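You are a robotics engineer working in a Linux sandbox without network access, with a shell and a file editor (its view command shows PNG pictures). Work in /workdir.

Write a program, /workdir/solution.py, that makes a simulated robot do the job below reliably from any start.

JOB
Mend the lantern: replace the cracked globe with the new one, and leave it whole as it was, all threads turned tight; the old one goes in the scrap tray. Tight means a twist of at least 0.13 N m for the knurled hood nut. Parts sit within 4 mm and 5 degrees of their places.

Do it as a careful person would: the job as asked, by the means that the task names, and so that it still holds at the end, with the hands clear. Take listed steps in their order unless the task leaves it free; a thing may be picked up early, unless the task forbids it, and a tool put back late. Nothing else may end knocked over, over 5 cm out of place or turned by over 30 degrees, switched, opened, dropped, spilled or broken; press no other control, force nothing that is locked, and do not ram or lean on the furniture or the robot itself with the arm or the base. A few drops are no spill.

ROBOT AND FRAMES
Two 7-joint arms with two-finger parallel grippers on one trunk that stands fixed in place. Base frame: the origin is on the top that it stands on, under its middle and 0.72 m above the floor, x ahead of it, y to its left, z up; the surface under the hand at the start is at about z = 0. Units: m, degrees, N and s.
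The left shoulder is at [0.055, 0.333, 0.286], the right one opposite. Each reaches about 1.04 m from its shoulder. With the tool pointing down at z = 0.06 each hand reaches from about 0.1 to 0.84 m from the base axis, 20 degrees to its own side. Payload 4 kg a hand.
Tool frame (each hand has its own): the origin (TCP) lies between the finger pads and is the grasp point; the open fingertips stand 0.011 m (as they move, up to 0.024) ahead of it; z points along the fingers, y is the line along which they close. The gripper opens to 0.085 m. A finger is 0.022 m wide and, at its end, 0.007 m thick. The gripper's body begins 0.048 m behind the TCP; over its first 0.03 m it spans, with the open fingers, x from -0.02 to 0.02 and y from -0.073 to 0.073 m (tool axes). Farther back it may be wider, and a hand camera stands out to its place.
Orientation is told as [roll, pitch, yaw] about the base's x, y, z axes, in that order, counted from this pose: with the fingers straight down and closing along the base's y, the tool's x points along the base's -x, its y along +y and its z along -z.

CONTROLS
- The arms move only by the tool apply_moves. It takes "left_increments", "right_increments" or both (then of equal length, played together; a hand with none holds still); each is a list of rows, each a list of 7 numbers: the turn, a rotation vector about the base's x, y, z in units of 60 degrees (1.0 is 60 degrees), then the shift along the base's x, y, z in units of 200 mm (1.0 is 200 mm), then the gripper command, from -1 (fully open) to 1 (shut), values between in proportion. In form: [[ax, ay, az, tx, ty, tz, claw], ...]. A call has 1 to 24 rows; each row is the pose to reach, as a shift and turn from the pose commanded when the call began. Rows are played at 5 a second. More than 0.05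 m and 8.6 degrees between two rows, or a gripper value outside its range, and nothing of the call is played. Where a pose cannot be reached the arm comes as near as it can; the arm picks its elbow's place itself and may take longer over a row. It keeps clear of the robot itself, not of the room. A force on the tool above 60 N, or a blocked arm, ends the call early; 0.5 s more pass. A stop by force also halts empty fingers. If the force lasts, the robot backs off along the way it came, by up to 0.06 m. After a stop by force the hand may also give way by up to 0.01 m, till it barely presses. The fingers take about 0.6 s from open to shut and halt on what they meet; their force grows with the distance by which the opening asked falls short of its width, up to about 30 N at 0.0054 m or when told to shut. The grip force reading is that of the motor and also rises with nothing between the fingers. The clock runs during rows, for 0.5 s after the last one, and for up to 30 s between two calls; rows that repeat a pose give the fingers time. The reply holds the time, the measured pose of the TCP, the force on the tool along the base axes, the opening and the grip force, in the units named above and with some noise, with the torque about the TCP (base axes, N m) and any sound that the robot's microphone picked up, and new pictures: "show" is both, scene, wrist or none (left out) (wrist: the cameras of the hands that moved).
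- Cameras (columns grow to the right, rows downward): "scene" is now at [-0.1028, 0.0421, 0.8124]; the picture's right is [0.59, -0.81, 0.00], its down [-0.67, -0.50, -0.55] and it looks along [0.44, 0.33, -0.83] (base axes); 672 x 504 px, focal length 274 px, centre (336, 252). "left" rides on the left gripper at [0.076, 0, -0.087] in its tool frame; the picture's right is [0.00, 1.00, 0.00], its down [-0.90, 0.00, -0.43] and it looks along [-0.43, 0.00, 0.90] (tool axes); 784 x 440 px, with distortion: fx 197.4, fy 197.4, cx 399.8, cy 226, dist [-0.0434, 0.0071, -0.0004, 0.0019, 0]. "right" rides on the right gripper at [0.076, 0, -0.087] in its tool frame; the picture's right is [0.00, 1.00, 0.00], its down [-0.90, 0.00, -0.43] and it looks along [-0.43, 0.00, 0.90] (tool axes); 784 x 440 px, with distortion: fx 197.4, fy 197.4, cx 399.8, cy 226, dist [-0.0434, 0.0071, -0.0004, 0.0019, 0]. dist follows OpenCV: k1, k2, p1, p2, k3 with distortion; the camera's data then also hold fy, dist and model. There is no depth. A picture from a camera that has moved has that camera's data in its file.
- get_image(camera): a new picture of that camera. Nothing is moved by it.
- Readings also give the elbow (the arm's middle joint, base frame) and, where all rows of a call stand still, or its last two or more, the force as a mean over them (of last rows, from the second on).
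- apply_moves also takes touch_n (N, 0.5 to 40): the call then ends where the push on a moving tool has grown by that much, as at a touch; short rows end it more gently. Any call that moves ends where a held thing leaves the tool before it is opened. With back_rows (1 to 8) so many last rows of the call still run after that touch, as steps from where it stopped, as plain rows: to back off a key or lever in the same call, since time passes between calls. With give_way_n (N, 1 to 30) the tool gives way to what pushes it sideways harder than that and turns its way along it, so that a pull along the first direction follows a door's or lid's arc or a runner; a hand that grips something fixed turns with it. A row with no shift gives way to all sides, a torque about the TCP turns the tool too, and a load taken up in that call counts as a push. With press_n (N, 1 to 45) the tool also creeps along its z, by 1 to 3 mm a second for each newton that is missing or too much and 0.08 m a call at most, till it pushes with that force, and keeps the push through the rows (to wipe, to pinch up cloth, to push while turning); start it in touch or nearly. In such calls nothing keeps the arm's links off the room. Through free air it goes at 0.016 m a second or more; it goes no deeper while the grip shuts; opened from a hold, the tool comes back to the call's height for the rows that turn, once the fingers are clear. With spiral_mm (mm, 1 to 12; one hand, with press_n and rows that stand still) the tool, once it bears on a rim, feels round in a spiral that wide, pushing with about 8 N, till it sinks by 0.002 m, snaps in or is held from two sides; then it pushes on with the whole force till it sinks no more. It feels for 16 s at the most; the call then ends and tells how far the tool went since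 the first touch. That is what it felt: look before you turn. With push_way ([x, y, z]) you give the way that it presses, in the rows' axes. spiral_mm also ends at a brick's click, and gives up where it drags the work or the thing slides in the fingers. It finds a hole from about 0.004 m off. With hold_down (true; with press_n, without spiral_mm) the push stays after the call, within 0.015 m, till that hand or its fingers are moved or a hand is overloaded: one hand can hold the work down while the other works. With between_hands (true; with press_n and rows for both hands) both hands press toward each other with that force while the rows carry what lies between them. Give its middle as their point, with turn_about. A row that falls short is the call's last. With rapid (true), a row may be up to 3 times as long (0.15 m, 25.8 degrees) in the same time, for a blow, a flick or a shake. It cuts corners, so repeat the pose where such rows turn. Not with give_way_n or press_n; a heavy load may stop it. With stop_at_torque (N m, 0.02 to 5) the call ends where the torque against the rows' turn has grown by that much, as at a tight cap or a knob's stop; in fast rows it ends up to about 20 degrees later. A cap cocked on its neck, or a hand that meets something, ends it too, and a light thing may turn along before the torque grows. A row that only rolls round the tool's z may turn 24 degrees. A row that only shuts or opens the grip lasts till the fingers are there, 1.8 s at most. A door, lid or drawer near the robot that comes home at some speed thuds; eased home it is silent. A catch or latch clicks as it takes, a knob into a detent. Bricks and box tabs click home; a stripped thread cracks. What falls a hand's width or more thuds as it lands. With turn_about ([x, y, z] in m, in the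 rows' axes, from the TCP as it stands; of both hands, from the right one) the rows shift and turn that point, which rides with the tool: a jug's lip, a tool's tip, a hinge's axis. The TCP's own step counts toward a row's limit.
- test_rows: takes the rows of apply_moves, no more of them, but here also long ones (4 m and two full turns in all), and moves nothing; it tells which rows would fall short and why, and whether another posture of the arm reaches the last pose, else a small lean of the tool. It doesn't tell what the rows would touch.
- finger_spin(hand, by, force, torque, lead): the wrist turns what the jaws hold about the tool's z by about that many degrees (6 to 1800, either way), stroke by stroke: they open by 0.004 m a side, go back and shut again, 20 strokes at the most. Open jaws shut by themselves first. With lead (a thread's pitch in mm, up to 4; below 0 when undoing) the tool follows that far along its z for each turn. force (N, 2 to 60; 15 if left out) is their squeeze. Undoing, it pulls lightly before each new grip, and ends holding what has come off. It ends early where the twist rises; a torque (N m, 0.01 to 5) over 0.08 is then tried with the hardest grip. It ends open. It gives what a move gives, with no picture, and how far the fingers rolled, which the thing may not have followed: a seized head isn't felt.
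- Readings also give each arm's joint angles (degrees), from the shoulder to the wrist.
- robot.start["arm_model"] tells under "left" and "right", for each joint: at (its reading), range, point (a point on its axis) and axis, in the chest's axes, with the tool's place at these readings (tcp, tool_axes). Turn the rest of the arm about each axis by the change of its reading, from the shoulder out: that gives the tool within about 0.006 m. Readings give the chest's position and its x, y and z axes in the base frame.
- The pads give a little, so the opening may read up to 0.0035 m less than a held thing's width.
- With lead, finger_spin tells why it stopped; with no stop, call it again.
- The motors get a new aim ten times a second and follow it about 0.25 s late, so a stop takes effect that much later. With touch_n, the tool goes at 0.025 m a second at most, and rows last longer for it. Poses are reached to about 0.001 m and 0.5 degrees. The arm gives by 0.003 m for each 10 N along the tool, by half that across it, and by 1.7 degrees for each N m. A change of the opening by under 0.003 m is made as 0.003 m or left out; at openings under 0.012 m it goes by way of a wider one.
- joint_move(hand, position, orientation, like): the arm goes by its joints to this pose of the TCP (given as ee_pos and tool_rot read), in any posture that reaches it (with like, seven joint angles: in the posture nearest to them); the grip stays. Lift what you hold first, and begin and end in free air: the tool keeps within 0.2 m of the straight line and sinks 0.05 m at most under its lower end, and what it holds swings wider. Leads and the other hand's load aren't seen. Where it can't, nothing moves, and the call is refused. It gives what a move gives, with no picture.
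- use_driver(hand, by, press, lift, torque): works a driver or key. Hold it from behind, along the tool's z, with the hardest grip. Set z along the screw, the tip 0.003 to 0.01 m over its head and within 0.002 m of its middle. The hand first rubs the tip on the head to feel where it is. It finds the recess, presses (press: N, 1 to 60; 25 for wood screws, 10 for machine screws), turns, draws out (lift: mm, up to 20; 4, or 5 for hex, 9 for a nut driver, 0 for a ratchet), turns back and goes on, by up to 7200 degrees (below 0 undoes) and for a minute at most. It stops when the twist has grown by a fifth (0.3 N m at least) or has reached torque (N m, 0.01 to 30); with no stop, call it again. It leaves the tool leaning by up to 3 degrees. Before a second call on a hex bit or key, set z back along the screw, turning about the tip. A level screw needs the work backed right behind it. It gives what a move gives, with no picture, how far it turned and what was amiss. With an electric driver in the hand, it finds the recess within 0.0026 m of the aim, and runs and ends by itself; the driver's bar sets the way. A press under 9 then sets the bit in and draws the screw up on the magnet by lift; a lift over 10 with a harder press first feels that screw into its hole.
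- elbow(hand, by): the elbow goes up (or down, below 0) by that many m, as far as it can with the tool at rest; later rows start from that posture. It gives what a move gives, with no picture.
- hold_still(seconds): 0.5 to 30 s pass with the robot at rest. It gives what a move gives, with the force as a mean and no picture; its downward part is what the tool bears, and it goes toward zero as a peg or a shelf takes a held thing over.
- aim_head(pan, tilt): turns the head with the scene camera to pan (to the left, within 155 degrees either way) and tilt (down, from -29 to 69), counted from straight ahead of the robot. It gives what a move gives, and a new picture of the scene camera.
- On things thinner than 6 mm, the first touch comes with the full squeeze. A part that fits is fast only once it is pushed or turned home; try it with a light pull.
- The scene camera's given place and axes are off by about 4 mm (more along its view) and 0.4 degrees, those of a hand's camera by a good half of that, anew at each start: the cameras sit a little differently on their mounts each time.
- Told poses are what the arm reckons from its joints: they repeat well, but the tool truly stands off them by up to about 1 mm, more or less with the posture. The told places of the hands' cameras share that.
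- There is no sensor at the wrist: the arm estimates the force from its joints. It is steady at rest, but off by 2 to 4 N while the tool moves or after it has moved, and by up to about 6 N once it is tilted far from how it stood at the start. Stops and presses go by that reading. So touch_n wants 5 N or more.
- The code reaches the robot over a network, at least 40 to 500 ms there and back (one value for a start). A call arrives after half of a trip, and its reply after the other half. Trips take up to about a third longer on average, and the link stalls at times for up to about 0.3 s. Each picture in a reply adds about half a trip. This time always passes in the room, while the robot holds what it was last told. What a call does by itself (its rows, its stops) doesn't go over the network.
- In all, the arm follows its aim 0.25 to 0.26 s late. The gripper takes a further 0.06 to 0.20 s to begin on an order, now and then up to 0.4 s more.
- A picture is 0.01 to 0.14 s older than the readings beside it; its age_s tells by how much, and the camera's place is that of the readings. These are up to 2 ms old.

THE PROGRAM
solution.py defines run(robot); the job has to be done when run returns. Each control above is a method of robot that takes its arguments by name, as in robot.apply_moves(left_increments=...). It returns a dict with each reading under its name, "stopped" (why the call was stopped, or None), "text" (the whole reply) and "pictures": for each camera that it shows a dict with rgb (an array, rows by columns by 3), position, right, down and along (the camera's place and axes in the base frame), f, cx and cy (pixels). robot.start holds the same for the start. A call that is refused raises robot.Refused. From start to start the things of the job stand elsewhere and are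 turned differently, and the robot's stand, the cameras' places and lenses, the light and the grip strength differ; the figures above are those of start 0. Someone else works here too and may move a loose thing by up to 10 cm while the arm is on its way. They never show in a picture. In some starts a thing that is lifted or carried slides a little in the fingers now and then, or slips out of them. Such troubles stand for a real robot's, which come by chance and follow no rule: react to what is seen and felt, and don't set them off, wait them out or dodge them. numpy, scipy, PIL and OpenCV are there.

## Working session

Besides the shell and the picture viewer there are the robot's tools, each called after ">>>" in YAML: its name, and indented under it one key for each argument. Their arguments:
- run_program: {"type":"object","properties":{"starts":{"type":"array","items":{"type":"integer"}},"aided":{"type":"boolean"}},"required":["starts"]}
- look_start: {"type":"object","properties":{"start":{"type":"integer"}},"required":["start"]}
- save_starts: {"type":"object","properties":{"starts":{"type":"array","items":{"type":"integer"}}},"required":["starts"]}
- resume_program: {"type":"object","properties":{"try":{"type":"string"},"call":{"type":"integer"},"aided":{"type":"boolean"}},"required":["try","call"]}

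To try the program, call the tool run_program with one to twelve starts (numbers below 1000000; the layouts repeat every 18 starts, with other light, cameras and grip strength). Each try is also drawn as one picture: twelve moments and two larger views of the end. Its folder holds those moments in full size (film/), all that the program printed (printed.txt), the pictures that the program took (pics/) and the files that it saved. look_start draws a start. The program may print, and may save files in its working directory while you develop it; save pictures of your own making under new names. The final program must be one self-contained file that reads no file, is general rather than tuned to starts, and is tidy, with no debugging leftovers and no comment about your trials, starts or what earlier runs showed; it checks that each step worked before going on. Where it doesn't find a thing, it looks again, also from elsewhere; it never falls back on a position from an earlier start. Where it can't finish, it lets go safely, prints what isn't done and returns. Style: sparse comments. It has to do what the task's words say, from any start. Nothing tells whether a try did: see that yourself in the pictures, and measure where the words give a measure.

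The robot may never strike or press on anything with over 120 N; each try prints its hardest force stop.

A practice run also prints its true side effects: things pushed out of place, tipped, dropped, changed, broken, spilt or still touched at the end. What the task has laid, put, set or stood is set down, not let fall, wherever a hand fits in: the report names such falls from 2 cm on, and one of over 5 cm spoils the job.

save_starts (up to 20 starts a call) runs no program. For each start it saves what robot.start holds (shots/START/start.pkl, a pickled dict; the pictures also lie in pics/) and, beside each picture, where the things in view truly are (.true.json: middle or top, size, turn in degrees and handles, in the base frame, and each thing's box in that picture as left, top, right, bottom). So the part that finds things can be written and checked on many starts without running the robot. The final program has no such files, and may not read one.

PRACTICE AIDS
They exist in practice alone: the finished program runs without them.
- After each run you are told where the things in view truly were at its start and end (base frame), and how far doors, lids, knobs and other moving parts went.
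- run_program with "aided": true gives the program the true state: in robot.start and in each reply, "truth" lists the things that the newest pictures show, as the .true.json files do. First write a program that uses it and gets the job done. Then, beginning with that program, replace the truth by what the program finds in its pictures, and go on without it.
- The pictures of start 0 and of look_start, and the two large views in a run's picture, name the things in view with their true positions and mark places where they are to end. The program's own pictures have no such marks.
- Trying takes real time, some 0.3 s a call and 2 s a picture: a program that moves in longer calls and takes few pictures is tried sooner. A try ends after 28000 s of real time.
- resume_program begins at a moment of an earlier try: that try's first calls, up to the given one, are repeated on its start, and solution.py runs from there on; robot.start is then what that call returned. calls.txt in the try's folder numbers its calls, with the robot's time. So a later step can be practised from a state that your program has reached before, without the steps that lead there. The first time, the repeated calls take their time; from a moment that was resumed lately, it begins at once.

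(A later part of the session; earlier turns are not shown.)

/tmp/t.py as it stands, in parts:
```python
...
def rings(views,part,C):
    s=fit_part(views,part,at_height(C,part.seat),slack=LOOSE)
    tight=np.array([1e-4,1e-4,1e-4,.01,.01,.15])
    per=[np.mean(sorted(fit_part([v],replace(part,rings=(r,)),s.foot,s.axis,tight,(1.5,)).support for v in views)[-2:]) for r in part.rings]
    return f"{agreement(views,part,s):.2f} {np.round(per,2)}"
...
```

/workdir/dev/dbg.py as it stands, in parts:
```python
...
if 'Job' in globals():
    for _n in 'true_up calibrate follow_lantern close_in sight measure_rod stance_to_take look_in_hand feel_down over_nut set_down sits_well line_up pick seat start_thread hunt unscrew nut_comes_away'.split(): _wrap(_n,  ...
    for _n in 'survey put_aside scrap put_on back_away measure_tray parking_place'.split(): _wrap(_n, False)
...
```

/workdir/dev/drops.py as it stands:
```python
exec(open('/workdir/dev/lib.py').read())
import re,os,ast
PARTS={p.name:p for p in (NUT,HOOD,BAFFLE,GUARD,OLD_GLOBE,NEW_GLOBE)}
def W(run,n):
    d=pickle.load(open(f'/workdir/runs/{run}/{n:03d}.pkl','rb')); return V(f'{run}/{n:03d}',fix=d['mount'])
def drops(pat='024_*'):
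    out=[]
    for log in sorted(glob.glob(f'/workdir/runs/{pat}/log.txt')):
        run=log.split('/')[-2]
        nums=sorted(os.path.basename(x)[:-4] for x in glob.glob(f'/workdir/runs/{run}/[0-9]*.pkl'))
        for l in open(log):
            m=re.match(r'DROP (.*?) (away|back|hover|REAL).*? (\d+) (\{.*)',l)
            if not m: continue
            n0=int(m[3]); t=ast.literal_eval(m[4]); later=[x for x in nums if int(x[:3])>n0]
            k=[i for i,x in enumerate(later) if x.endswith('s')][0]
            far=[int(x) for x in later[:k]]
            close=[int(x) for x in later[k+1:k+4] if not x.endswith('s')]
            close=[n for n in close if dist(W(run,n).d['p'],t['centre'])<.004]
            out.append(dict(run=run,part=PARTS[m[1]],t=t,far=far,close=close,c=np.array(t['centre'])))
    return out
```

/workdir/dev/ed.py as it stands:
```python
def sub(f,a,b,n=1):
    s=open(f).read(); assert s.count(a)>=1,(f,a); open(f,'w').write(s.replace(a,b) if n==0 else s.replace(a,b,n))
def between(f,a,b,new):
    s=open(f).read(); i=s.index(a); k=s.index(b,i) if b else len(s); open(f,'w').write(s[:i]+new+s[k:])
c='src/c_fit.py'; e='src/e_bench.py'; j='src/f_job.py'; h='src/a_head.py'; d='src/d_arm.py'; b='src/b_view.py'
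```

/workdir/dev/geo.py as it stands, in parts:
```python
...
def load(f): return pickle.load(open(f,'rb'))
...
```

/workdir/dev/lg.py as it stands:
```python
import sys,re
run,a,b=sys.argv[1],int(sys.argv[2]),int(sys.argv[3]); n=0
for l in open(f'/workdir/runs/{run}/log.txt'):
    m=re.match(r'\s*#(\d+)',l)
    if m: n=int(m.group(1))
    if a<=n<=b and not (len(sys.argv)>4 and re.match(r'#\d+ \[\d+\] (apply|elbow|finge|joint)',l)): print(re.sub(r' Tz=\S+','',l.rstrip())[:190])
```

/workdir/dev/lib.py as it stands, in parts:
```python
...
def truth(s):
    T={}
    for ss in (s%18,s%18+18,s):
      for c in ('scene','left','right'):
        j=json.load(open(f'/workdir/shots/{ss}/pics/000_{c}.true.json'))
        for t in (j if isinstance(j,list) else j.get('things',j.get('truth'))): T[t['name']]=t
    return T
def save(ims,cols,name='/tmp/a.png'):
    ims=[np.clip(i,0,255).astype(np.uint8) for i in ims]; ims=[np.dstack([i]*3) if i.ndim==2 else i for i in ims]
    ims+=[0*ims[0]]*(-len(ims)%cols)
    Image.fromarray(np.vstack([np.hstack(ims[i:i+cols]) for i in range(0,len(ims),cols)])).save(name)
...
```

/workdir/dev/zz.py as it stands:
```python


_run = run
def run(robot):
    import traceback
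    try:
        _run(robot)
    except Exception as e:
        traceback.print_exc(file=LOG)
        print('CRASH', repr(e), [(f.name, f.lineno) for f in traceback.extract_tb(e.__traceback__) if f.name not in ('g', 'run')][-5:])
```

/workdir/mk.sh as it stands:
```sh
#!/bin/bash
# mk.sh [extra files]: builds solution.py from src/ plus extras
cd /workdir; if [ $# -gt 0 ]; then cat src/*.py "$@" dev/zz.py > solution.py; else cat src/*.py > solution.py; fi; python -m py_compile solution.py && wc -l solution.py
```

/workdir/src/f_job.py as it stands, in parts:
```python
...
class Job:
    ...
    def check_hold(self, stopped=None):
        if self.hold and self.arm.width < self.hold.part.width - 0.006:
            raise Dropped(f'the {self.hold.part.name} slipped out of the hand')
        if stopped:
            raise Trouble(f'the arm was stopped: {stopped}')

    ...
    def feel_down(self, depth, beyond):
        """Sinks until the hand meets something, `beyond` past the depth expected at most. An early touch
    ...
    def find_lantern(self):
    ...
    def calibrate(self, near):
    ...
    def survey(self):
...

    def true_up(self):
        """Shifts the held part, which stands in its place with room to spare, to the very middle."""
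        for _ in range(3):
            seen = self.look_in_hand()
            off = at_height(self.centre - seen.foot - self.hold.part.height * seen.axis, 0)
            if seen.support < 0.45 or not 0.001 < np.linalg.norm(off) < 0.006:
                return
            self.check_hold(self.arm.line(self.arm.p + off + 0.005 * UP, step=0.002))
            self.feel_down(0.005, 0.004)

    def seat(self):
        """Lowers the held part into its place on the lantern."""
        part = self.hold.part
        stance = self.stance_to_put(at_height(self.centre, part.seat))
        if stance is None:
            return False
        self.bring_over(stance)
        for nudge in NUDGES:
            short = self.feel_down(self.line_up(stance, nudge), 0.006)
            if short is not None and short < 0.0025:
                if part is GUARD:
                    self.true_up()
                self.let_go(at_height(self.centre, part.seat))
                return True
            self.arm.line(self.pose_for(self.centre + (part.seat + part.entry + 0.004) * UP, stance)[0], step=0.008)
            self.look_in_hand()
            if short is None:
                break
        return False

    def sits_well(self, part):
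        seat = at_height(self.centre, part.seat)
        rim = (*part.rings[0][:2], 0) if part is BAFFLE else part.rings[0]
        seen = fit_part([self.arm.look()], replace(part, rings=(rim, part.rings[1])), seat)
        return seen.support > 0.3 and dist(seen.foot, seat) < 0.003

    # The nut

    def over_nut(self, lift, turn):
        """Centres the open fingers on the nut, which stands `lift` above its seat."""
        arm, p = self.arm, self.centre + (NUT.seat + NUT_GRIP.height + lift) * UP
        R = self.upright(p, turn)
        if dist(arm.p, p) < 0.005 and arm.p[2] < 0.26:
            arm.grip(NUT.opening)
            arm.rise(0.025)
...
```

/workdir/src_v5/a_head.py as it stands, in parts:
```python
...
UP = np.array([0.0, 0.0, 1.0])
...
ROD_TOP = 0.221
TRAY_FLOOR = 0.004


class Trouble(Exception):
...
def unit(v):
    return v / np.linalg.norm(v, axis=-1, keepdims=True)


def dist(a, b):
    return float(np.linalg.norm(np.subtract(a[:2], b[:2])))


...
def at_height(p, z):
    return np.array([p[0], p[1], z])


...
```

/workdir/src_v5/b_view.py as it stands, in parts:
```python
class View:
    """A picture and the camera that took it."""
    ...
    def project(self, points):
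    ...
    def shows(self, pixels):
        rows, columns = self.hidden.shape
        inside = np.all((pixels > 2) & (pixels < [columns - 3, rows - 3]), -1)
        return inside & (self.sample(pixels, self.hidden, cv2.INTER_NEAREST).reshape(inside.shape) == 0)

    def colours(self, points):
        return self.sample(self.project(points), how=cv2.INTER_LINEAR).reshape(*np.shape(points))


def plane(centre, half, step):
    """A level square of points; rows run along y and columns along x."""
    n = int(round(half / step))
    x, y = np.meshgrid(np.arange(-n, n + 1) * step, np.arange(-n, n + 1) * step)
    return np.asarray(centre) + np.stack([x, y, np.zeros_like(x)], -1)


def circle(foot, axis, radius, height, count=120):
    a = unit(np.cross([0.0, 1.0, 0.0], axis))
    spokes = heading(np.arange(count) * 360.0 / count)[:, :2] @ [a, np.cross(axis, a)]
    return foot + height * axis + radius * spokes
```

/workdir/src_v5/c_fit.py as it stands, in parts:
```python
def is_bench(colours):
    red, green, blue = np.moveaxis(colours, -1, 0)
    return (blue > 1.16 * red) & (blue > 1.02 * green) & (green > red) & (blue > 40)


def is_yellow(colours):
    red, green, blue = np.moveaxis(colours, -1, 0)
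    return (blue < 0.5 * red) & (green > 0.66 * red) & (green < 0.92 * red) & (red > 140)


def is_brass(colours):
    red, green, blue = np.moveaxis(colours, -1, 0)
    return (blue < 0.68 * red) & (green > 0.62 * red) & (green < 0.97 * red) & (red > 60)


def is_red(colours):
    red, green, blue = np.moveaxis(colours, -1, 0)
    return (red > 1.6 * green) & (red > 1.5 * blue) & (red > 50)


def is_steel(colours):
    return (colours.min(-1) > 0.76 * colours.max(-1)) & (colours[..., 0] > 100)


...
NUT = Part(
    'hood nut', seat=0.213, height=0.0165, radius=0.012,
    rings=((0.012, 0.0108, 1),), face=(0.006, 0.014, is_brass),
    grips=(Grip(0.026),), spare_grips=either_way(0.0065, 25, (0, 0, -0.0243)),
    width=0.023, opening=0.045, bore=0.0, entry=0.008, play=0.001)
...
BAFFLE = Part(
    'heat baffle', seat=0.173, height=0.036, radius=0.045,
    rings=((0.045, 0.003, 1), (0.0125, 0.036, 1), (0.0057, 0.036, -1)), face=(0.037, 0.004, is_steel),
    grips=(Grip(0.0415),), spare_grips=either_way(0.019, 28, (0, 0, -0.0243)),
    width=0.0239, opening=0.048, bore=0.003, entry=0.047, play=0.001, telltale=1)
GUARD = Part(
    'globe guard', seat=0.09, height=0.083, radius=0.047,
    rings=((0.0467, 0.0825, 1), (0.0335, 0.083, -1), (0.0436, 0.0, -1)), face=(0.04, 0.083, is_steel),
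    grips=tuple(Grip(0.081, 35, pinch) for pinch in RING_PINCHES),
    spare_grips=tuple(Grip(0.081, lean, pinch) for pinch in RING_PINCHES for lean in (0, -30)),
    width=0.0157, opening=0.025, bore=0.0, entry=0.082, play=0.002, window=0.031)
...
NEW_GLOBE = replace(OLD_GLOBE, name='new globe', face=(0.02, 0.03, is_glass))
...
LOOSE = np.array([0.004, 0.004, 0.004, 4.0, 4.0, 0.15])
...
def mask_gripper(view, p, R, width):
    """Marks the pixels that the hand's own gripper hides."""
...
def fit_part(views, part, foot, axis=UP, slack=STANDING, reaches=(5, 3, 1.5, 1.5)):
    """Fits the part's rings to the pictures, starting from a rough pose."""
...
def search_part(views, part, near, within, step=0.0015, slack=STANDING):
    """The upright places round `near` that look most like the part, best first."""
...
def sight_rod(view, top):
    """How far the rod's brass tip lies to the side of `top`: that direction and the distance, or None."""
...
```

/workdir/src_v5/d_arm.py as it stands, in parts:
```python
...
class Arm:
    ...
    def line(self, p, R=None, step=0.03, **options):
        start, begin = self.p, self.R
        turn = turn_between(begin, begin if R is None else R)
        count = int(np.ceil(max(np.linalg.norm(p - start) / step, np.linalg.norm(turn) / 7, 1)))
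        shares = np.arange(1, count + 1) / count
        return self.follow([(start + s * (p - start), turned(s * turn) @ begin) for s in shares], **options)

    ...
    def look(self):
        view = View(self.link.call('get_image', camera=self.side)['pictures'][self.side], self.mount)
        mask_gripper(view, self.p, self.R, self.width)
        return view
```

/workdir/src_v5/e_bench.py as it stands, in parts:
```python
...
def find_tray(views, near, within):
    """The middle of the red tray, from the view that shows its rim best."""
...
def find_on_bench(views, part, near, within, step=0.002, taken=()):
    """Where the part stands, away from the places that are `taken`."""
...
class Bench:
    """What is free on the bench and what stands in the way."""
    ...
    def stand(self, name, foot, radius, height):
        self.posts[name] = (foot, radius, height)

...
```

View /tmp/a.png

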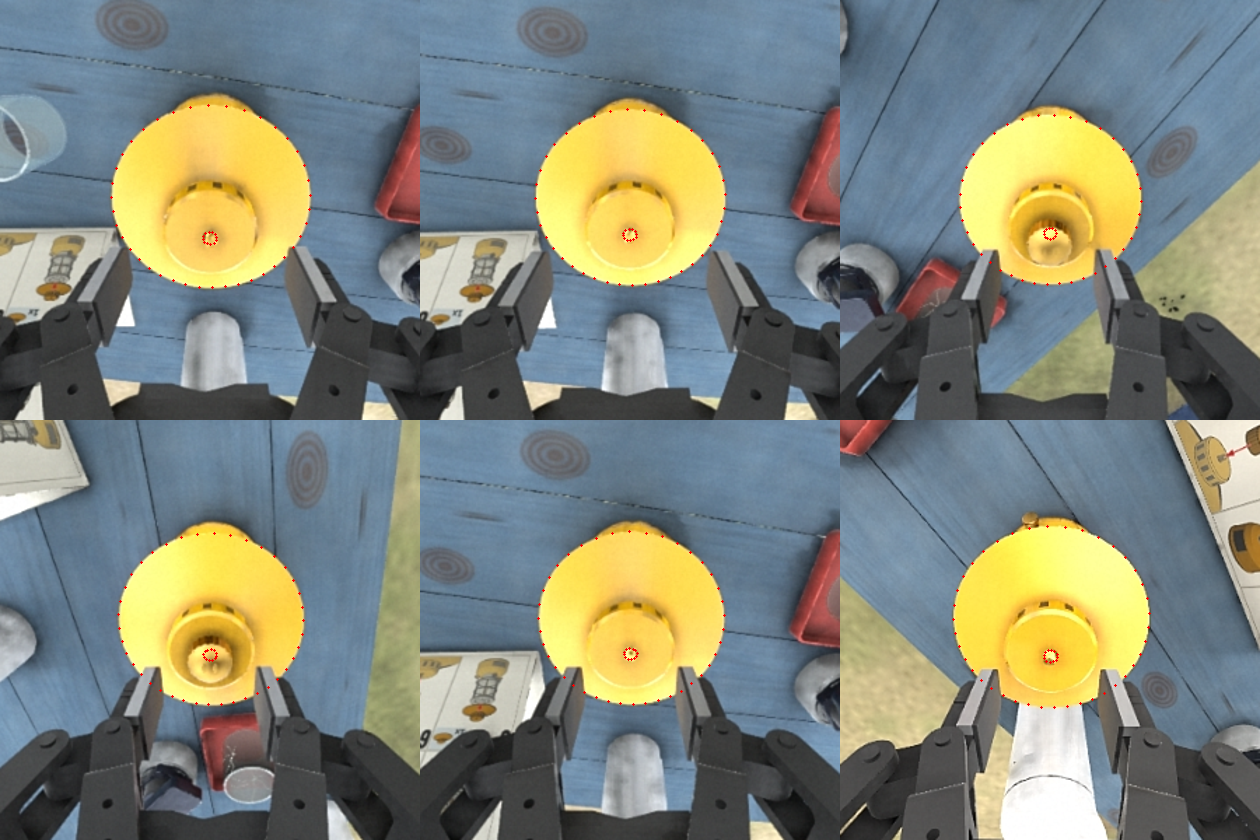

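```bash
cd /workdir && cat > dev/col.py <<'E'
exec(open('/workdir/dev/drops.py').read())
TN={'hood nut':'knurled hood nut','hood':'lantern hood','new globe':'globe'}
rows=[]
for f in sorted(glob.glob('/workdir/runs/0[23][05678]_*/log.txt')):
    run=f.split('/')[-2]
    if run.startswith('020'): continue
    for l in open(f):
        m=re.match(r'#(\d+) \[\d+\] (sight|sits_well)\(([^,)]*)',l); m2=re.match(r'#(\d+) \[\d+\] look_in_hand',l)
        p=re.match(r'#\d+ \[\d+\] (pick)\(([^,)]*)',l)
        if p: held=p[2]
        if 'unscrew' in l: held='hood nut'
        if not (m or m2): continue
        n=int((m or m2)[1]); part=PARTS[m[3] if m else held]
        if not os.path.exists(f'/workdir/runs/{run}/{n:03d}.pkl'): continue
        v=W(run,n); t=[t for t in v.d['truth'] if t['name']==TN.get(part.name,part.name)]
        if not t or t[0]['tilt']>5: continue
        foot=np.array(t[0]['centre'])-part.height/2*UP
        fc=circle(foot,UP,*part.face[:2],40); col=v.colours(fc)[v.shows(v.project(fc))]
        if len(col)>5: rows.append((run,n,part.name,'hand' if m2 else 'lan' if foot[2]>.05 else 'bench',col))
pickle.dump(rows,open('/tmp/cols.pk','wb'))
E
cat > /tmp/c2.py <<'E'
exec(open('/workdir/dev/drops.py').read())
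rows=pickle.load(open('/tmp/cols.pk','rb'))
for name,part in PARTS.items():
    for w in ('lan','bench','hand'):
        R=[(part.face[2](c).mean(),r,n,c) for r,n,p,k,c in rows if p==name and k==w]
        if not R: continue
        R.sort(key=lambda x:x[0]); a=np.array([x[0] for x in R])
        print(name[:9].ljust(9),w.ljust(5),len(a),'pct0/1/5/25',np.percentile(a,[0,1,5,25]).round(2),R[0][1][4:],R[0][2],np.median(R[0][3][~part.face[2](R[0][3])],0).round() if a[0]<1 else '')
E
python dev/col.py; python /tmp/c2.py
```

```text
hood nut  bench 143 pct0/1/5/25 [0.82 0.91 1.   1.  ] start205 339 [255. 250. 137.]
hood nut  hand  95 pct0/1/5/25 [0.75 0.8  0.87 0.95] start205 347 [255. 254. 162.]
hood      lan   306 pct0/1/5/25 [0.52 0.62 0.85 1.  ] start208 351 [255. 255. 135.]
hood      bench 144 pct0/1/5/25 [0.65 0.77 1.   1.  ] start205 296 [255. 255. 132.]
hood      hand  93 pct0/1/5/25 [0.75 0.78 0.96 1.  ] start205 119 [255. 254. 135.]
heat baff lan   131 pct0/1/5/25 [0.72 0.94 1.   1.  ] start90 263 [91. 90. 88.]
heat baff bench 137 pct0/1/5/25 [0.82 0.98 1.   1.  ] start90 247 [96. 94. 91.]
heat baff hand  92 pct0/1/5/25 [0.61 0.75 0.85 0.97] start90 254 [90. 88. 87.]
globe gua lan   124 pct0/1/5/25 [0.71 0.84 0.91 0.97] start90 233 [89. 87. 86.]
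globe gua bench 151 pct0/1/5/25 [0.25 0.72 0.97 1.  ] start39 217 [ 79.  95. 107.]
globe gua hand  105 pct0/1/5/25 [0.73 0.73 0.77 0.82] start65 250 [65. 64. 60.]
cracked g lan   78 pct0/1/5/25 [1. 1. 1. 1.] start38 163 
cracked g bench 44 pct0/1/5/25 [0.9  0.92 0.95 1.  ] start75 175 [111.  65.  61.]
cracked g hand  44 pct0/1/5/25 [0.95 0.97 1.   1.  ] start47 165 [140.  84.  78.]
new globe lan   44 pct0/1/5/25 [0.9  0.9  0.9  0.94] start45 212 [201. 155.  94.]
new globe bench 138 pct0/1/5/25 [1. 1. 1. 1.] start38 189 
new globe hand  47 pct0/1/5/25 [0.88 0.88 0.9  0.95] start98 206 [186. 151.  99.]
```

```bash
cd /workdir && cat > /tmp/c3.py <<'E'
exec(open('/workdir/dev/drops.py').read())
out=[]
for f in sorted(glob.glob('/workdir/runs/0[23][05678]_*/log.txt')):
    run=f.split('/')[-2]
    if run.startswith('020'): continue
    s=int(run.split('start')[1]); T=truth(s%18); C=at_height(T['lantern hood']['centre'],0)
    heads=sorted(glob.glob(f'/workdir/runs/{run}/*s.pkl')); nums=sorted(int(os.path.basename(x)[:3]) for x in glob.glob(f'/workdir/runs/{run}/[0-9][0-9][0-9].pkl'))
    v=W(run,nums[1]); h=View(pickle.load(open(heads[0],'rb'))['pic'])
    P=np.vstack([circle(C+.177*UP,UP,r,.008,30) for r in (.035,.05)])
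    ch,cv=h.colours(P),v.colours(P); vis=h.shows(h.project(P))
    b=v.image[is_bench(v.image)&(v.hidden==0)]
    out.append((s,np.median(b,0),np.median(cv,0),is_yellow(cv).mean(),np.median(ch[vis],0) if vis.any() else np.zeros(3),is_yellow(ch[vis]).mean() if vis.any() else np.nan))
seen=set()
for o in sorted(out,key=lambda o:o[1].sum()):
    if o[0] in seen: continue
    seen.add(o[0]); print(o[0],'bench',o[1].astype(int),'hood',o[2].astype(int),f'{o[3]:.2f}','head',o[4].astype(int),f'{o[5]:.2f}')
E
python /tmp/c3.py | awk 'NR<=7 || NR>=38'
```

```text
65 bench [70 84 95] hood [194 145  49] 1.00 head [201 149  60] 1.00
90 bench [72 86 99] hood [205 154  58] 1.00 head [211 156  65] 1.00
38 bench [72 87 98] hood [195 148  57] 1.00 head [209 156  55] 0.98
113 bench [ 73  88 103] hood [190 142  52] 1.00 head [193 144  48] 1.00
39 bench [ 76  92 103] hood [209 159  55] 1.00 head [185 142  61] 0.97
101 bench [ 80  91 100] hood [217 156  53] 1.00 head [173 143  62] 0.93
204 bench [ 75  92 104] hood [202 155  63] 1.00 head [191 146  57] 0.93
63 bench [105 132 151] hood [253 206  85] 0.85 head [235 177  62] 1.00
208 bench [107 134 157] hood [254 222 101] 0.67 head [227 176  65] 1.00
205 bench [118 142 162] hood [254 228  84] 0.57 head [230 174  69] 0.98
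```

```bash
cd /workdir && python - <<'E'
exec(open('/workdir/dev/ed.py').read())
between(c,'def is_yellow(colours):','def is_red(colours):','''def is_yellow(colours):
    red, green, blue = np.moveaxis(colours, -1, 0)
    return is_brass(colours) & ((blue < 0.5 * red) | (red > GLARE)) & (green > 0.66 * red) & (red > 110)


def is_brass(colours):
    red, green, blue = np.moveaxis(colours, -1, 0)
    glaring = (red > GLARE) & (blue < 0.82 * green)
    return glaring | (blue < 0.68 * red) & (green > 0.62 * red) & (green < 0.95 * red) & (red > 50)


''')
sub(c,"(colours[..., 0] > 100)","(colours[..., 0] > 60)")
sub(h,"TRAY_FLOOR = 0.004\n","TRAY_FLOOR = 0.004\nGLARE = 244\n")
between(j,"    def true_up(self):","    def seat(self):",'''    def off_seat(self, part):
        """How far to the side of its place the part stands, or None if it is not seen there."""
        seat = at_height(self.centre, part.seat)
        rim = (*part.rings[0][:2], 0) if part is BAFFLE else part.rings[0]
        seen = fit_part([self.arm.look()], replace(part, rings=(rim, part.rings[1])), seat)
        return at_height(seen.foot - seat, 0) if seen.support > 0.3 else None

    def sits_well(self, part):
        off = self.off_seat(part)
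        return off is not None and np.linalg.norm(off) < 0.003

    def true_up(self):
        """Shifts the held part, which stands in its place with room to spare, to the very middle."""
        for _ in range(3):
            off = self.off_seat(self.hold.part)
            if off is None or not 0.001 < np.linalg.norm(off) < 0.006:
                return
            self.check_hold(self.arm.line(self.arm.p - off + 0.005 * UP, step=0.002))
            self.feel_down(0.005, 0.004)

''')
s=open(j).read(); i=s.rindex("    def sits_well(self, part):"); k=s.index("    # The nut"); open(j,'w').write(s[:i]+s[k:])
sub('dev/dbg.py',"'true_up calibrate","'off_seat calibrate")
E
cat > dev/gain.py <<'E'
exec(open('/workdir/dev/drops.py').read())
from multiprocessing import Pool
def G(pic,g):
    pic=dict(pic); pic['rgb']=np.clip(pic['rgb']*np.array(g),0,255).astype(np.uint8); return pic
def one(job):
    run,g=job; bad=[]; sup={}
    def load(n,mount=None):
        d=pickle.load(open(f'/workdir/runs/{run}/{n:03d}.pkl','rb')); v=View(G(d['pic'],g),d['mount'] if mount is None else mount); mask_gripper(v,d['p'],d['R'],d['w']); v.d=d; return v
    L=open(f'/workdir/runs/{run}/log.txt').read().split('\n'); vec=lambda s:np.array(eval(s))/1000
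    nums=sorted(int(os.path.basename(x)[:3]) for x in glob.glob(f'/workdir/runs/{run}/[0-9][0-9][0-9].pkl'))
    sv=[l for l in L if ' survey(' in l][0]; ns=int(sv[1:].split()[0]); C,tray,globe=(vec(x) for x in re.findall(r'\[[-\d.]+,[-\d.]+,[-\d.]+\]',sv)[-3:])
    heads=[View(G(pickle.load(open(f,'rb'))['pic'],g)) for f in sorted(glob.glob(f'/workdir/runs/{run}/*s.pkl'))]
    fl=find_lantern(heads[:1]); fl3=find_lantern(heads)
    if not fl3 or dist(fl3[0],C)>.03: bad.append(f'lantern {len(fl)} {len(fl3)}')
    mount=load(nums[-1]).d['mount']; m,hd=calibrate([load(n,np.zeros(6)) for n in nums[1:5]],at_height(C,.177)+[.002,.002,0]); sup['cal']=[hd.support]
    vs=[load(n,mount) for n in nums[1:] if n<=ns]
    t=find_tray(vs+heads,C,.6)
    if t is None or dist(t,tray)>.01: bad.append('tray')
    t=find_on_bench(vs[1:],NEW_GLOBE,C,.5)
    if t is None or dist(t,globe)>.005: bad.append('globe')
    class A: side='left'; base=np.array([.055,.333,0])
    class B: side='right'; base=np.array([.055,-.333,0])
    b=Bench([A,B]); b.stand('t',C,.07,.09); b.stand('tr',at_height(tray,0),.1,.03); b.stand('g',globe,.04,.08); b.survey(vs+heads,C)
    room0=pickle.load(open(f'/workdir/runs/{run}/map.pk','rb'))[1]; sup['room']=[(b.room>.05).sum()/(room0>.05).sum()]
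    prev=0
    for l in L:
        m=re.match(r'#(\d+) \[\d+\] (\w+)\((.*?)\) -> (.*)',l)
        if not m: continue
        n,fn,args,res=int(m[1]),m[2],m[3],m[4]
        if fn=='pick': held=PARTS[args.split(',')[0]]
        if fn=='unscrew': held=NUT
        if fn=='sight' and res!='None':
            part=PARTS[args.split(',')[0]]; r=vec(res); ss=[s for s in search_part([load(n)],part,r,.02) if dist(s.foot,r)<.002]
            sup.setdefault(part.name[:5]+str(int(r[2]>.05)),[]).append(ss[0].support if ss else 0)
        if fn=='look_in_hand':
            r=vec(re.search(r'\[.*?\]',res)[0]); ax=load(n).d['R']@np.radians(eval(res.split(' ax ')[1]))
            sup.setdefault('H'+held.name[:5],[]).append(fit_part([load(n)],held,r,unit(ax),LOOSE).support)
        if fn=='measure_rod':
            Cn=vec(res.split(' C ')[1]); ss=[sight_rod(load(k),Cn+ROD_TOP*UP) for k in nums if k<=n][-2:]
            sup.setdefault('rod',[]).append(np.mean([s is not None and abs(s[1])<.0008 for s in ss]))
    return f"{run[9:]} x{g} {bad} "+' '.join(f'{k}:{min(v):.2f}' for k,v in sup.items() if min(v)<(.55 if k!='room' else 9))
if __name__=='__main__':
    jobs=[(r,eval(g)) for r,g in (a.split(':') for a in sys.argv[1:])]
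    with Pool(2) as P:
        for l in P.imap(one,jobs): print(l,flush=True)
E
./mk.sh; time python dev/gain.py 030_start205:1 030_start205:1.2 030_start208:1.2 030_start208:1.15,1.2,1.28 026_start65:1 026_start65:.8 028_start90:.8 028_start90:.86,.8,.75 2>&1 | tail -12
```

```text
1543 solution.py
205 x1 [] room:0.98 heat 1:0.48 Hglobe:0.54
205 x1.2 [] room:0.98 heat 1:0.49 Hglobe:0.54 crack1:0.54 Hnew g:0.51
208 x1.2 ['tray'] room:1.00 heat 1:0.52
208 x(1.15, 1.2, 1.28) [] room:1.00 heat 1:0.51 rod:0.50
65 x1 [] room:1.00 heat 1:0.55 globe1:0.54
65 x0.8 [] room:1.00 heat 1:0.53 globe1:0.53
90 x0.8 [] room:1.00 crack1:0.50 Hnew g:0.44
90 x(0.86, 0.8, 0.75) [] room:0.86 crack1:0.50 Hnew g:0.44
real	1m2.158s
user	1m56.157s
sys	0m5.880s
```

```bash
cd /workdir && cat > /tmp/t.py <<'E'
exec(open('/workdir/dev/gain.py').read().split("def one")[0])
ims=[]
for run,g in (('030_start208',1),('030_start208',1.2),('030_start205',1.2),('028_start90',.8)):
    L=open(f'/workdir/runs/{run}/log.txt').read().split('\n'); vec=lambda s:np.array(eval(s))/1000
    nums=sorted(int(os.path.basename(x)[:3]) for x in glob.glob(f'/workdir/runs/{run}/[0-9][0-9][0-9].pkl'))
    sv=[l for l in L if ' survey(' in l][0]; ns=int(sv[1:].split()[0]); C,tray,globe=(vec(x) for x in re.findall(r'\[[-\d.]+,[-\d.]+,[-\d.]+\]',sv)[-3:])
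    mount=W(run,nums[-1]).d['mount']
    vs=[View(G(W(run,n).d['pic'],g),mount) for n in nums[1:] if n<=ns]+[View(G(pickle.load(open(f,'rb'))['pic'],g)) for f in sorted(glob.glob(f'/workdir/runs/{run}/*s.pkl'))]
    t=find_tray(vs,C,.6); print(run,g,tray*1000,None if t is None else t*1000,[int(find_tray([v],C,.6) is not None) for v in vs])
    for v in (vs[5],vs[-2],vs[-1]):
        c=v.colours(plane(at_height(tray,.027),.11,.0015)); m=is_red(c); ims.append(np.hstack([c,np.where(m[...,None],255,c*.5)]))
    print(np.percentile(c[m][:,1]/c[m][:,0],[5,50,95]),np.median(c[m],0))
save(ims,3)
E
python /tmp/t.py
```

```text
030_start208 1 [121.2 -75.6   4. ] [107.7 -74.1   4. ] [1, 0, 0, 0, 1, 1, 0, 0, 0, 1, 1, 1, 1]
[0.42 0.45 0.55] [133.05  62.19  57.84]
030_start208 1.2 [121.2 -75.6   4. ] [107.7 -74.1   4. ] [1, 0, 0, 0, 1, 1, 0, 0, 0, 1, 1, 1, 1]
[0.41 0.45 0.54] [159.16  74.15  68.9 ]
030_start205 1.2 [450.2 581.7   4. ] [450.25 581.75   4.  ] [0, 0, 0, 1, 1, 1, 1, 1, 1, 1, 0, 0, 0]
[0.38 0.45 0.58] [146.44  68.27  63.91]
028_start90 0.8 [452.1 507.    4. ] [452.9 509.3   4. ] [1, 0, 1, 0, 1, 0, 0, 1, 1, 1, 0, 0, 0]
[0.37 0.44 0.55] [93.6  42.66 39.43]
```

View /tmp/a.png

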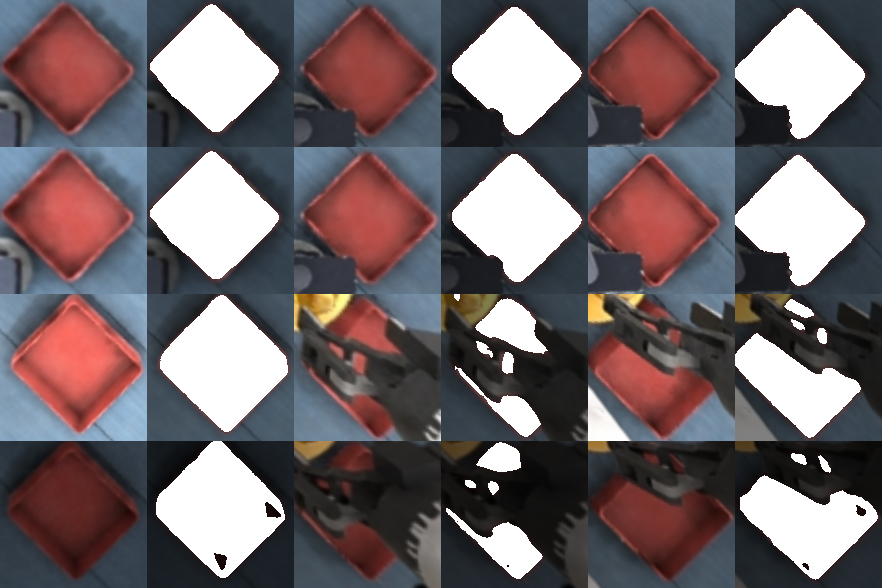

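```bash
cd /workdir && sed -i 's/(red > 1.5 \* blue) \& (red > 50)/(red > 1.5 * blue) \& (red > 40)/' src/c_fit.py && python dev/lg.py 030_start207 315 323 | cut -c1-175; python dev/lg.py 030_start73 339 344 | cut -c1-175;  python dev/lg.py 028_start101 264 267 | cut -c1-175
python - <<'E'
import glob,re
for f in sorted(glob.glob('/workdir/runs/0[23][05678]_*/log.txt')):
    if '/020' in f: continue
    L=open(f).read().split('\n'); k=[i for i,l in enumerate(L) if 'sits_well(globe guard) -> True' in l]
    if not k: continue
    prev=[l for l in L[:k[-1]] if ' T globe guard' in l][-1]; ev=[]
    for i in range(k[-1],len(L)):
        if ' T globe guard' in L[i]:
            nxt=[re.search(r'\] (\w+\([^,)]*)',x)[1] for x in L[i:] if re.match(r'#\d+ \[\d+\] \w+\(',x)][:2]
            ev.append(re.sub(r'.*guard ','',L[i]).replace('0.','.').replace(' tilt 0','')+' @'+'>'.join(nxt))
    if ev: print(f.split('/')[-2],re.sub(r'.*guard ','',prev).replace('0.','.'),'=>',' | '.join(ev)[:230])
E
```

```text
#315 [574] look_in_hand() -> <[213.0,-42.0,243.8] t0.6 s0.67> foot [-0.1,-0.6,25.6] ax [0.1,0.2,-57.3]
   #316 T knurled hood nut [0.212, -0.042, 0.243] yaw 152.0 tilt 2
#316 [575] apply r p=[211.7,-41.9,260.9] r=[0.3,-0.3,12.2] F=[-0.2,-0.8,-0.4] w=24.1 q=[17,10,-52,109,9,65,120]
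   #317 T knurled hood nut [0.213, -0.042, 0.239] yaw 152.0 tilt 1
#317 [576] apply r p=[212.7,-42.3,256.4] r=[0.0,0.2,12.2] F=[-0.9,-1.5,0.5] w=24.1 q=[17,11,-52,109,9,65,120]
   #318 T knurled hood nut [0.213, -0.042, 0.234] yaw 152.0 tilt 1
#318 [578] apply r p=[212.3,-41.5,251.2] r=[0.0,0.2,12.2] F=[0.1,0.9,1.4] w=24.1 q=[17,12,-52,110,10,64,119]
#318 [578] line_up(St(372,0.0,0),(0,0)) -> 0.0126
   #319 T globe [0.212, -0.041, 0.129] yaw -137.0 tilt 0
   #319 T globe guard [0.214, -0.041, 0.132] yaw 137.0 tilt 0
   #319 T lantern hood [0.212, -0.041, 0.195] yaw 138.0 tilt 0
   #319 T knurled hood nut [0.212, -0.041, 0.227] yaw 171.0 tilt 0
#319 [580] apply r p=[212.9,-40.4,245.3] r=[-0.2,0.0,12.2] F=[1.2,1.3,1.0] w=22.7 q=[18,12,-52,110,11,63,118] stopped in row 6 (right hand): TOUCH
#319 [580] feel_down(0.0066,0.0050) -> 0.0007
#320 [587] apply r p=[211.8,-40.1,244.5] r=[-0.4,-0.1,108.0] F=[0.3,1.7,5.8] w=22.7 q=[48,7,-16,111,3,61,-137]
#321 [588] apply r p=[211.7,-40.2,244.6] r=[-0.5,-0.1,108.0] F=[0.4,2.7,1.3] w=22.7 q=[48,7,-16,111,3,61,-137]
#322 [589] apply r p=[212.0,-41.0,244.7] r=[-0.4,0.0,108.0] F=[0.2,3.0,-5.6] w=22.7 q=[48,7,-16,111,2,61,-137]
#323 [590] apply r p=[212.1,-40.5,244.5] r=[-0.4,0.0,108.0] F=[-0.6,3.8,-0.3] w=22.7 q=[48,7,-16,111,3,61,-137]
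#323 [590] nut_comes_away() -> False
#323 [590] start_thread() -> True
   #339 T knurled hood nut [0.312, 0.143, 0.246] yaw -65.0 tilt 0
#339 [710] apply l p=[311.7,140.6,261.0] r=[0.2,0.2,-87.0] F=[-1.0,0.1,0.7] w=22.4 q=[55,4,20,112,-1,65,-128]
   #340 T knurled hood nut [0.311, 0.143, 0.241] yaw -65.0 tilt 1
#340 [711] apply l p=[310.9,140.6,255.8] r=[-0.3,0.3,-87.0] F=[-0.4,-0.1,1.3] w=22.4 q=[55,4,20,112,-2,64,-128]
   #341 T knurled hood nut [0.311, 0.143, 0.235] yaw -65.0 tilt 0
#341 [713] apply l p=[311.3,140.7,250.0] r=[0.2,0.1,-87.1] F=[-2.0,-0.3,0.8] w=22.4 q=[55,4,19,113,-2,62,-128]
#341 [713] line_up(St(273,0.0,0),(0,0)) -> 0.0121
   #342 T globe guard [0.311, 0.144, 0.132] yaw 42.0 tilt 0
   #342 T lantern hood [0.312, 0.143, 0.195] yaw 38.0 tilt 0
   #342 T knurled hood nut [0.312, 0.143, 0.227] yaw -65.0 tilt 0
#342 [715] apply l p=[311.7,141.1,242.0] r=[0.1,0.0,-87.0] F=[-0.7,0.0,1.8] w=22.4 q=[54,5,19,114,-2,61,-127] stopped in row 6 (left hand): TOUCH
#342 [715] feel_down(0.0061,0.0050) -> -0.0019
#343 [723] apply l p=[312.2,142.0,241.1] r=[0.0,-0.3,9.1] F=[1.3,3.0,3.3] w=22.4 q=[32,6,-5,114,1,60,134]
#344 [724] apply l p=[312.2,142.0,241.1] r=[0.0,-0.2,9.1] F=[0.0,3.8,1.4] w=22.4 q=[32,6,-5,114,1,60,134]
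   #264 T heat baffle [0.254, 0.282, 0.242] yaw -133.0 tilt 0
#264 [551] apply l p=[253.7,282.1,266.5] r=[0.2,-0.1,166.1] F=[-0.6,-0.7,-0.4] w=24.7 q=[25,-13,9,125,2,68,-3]
#264 [551] line_up(St(166,0.0,0),..) -> 0.0505
   #265 T heat baffle [0.255, 0.282, 0.191] yaw -132.0 tilt 0
#265 [554] apply l p=[254.4,282.1,215.1] r=[0.2,-0.1,166.1] F=[0.8,1.1,1.9] w=24.7 q=[25,-8,10,133,2,56,-2] stopped in row 15 (left hand): TOUCH
#265 [554] feel_down(0.0505,0.0060) -> -0.0009
   #266 T globe guard [0.253, 0.282, 0.132] yaw -127.0 tilt 0
#266 [556] apply l p=[254.5,282.4,214.9] r=[0.2,-0.1,166.1] F=[1.7,-0.9,0.2] w=48.4 q=[25,-8,10,133,2,56,-2]
#267 [558] apply l p=[254.4,282.2,254.8] r=[0.2,0.0,166.1] F=[0.0,0.7,0.9] w=48.4 q=[24,-12,9,127,2,65,-2]
#267 [558] seat() -> True
025_start64 [.311, .14, .132] yaw 43.0 tilt 0 => [.309, .14, .132] yaw 43.0 @nut_comes_away(>start_thread( | [.311, .14, .132] yaw 43.0 @sight(hood>over_nut(0.0018
026_start73 [.313, .14, .132] yaw 44.0 tilt 0 => [.313, .138, .132] yaw 44.0 @nut_comes_away(>start_thread(
028_start101 [.255, .283, .132] yaw -135.0 tilt 0 => [.253, .282, .132] yaw -127.0 @seat(>sits_well(heat baffle
028_start95 [.122, .12, .132] yaw 92.0 tilt 0 => [.123, .118, .132] yaw 92.0 @feel_down(0.0514>seat( | [.121, .119, .132] yaw 92.0 @feel_down(0.0059>nut_comes_away(
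030_start207 [.214, -.045, .132] yaw 136.0 tilt 0 => [.214, -.041, .132] yaw 137.0 @feel_down(0.0066>nut_comes_away(
030_start208 [.31, .143, .132] yaw 43.0 tilt 0 => [.31, .146, .132] yaw 43.0 @nut_comes_away(>start_thread( | [.31, .144, .132] yaw 41.0 @sight(hood>follow_lantern((V
030_start73 [.31, .142, .132] yaw 42.0 tilt 0 => [.311, .144, .132] yaw 42.0 @feel_down(0.0061>nut_comes_away(
```

```bash
cd /workdir && python - <<'E'
exec(open('/workdir/dev/ed.py').read())
sub(j,'''                if part is GUARD:
                    self.true_up()
''','''                if part in (NEW_GLOBE, GUARD):
                    self.true_up()
''')
E
./mk.sh dev/dbg.py
```

```text
1626 solution.py
```

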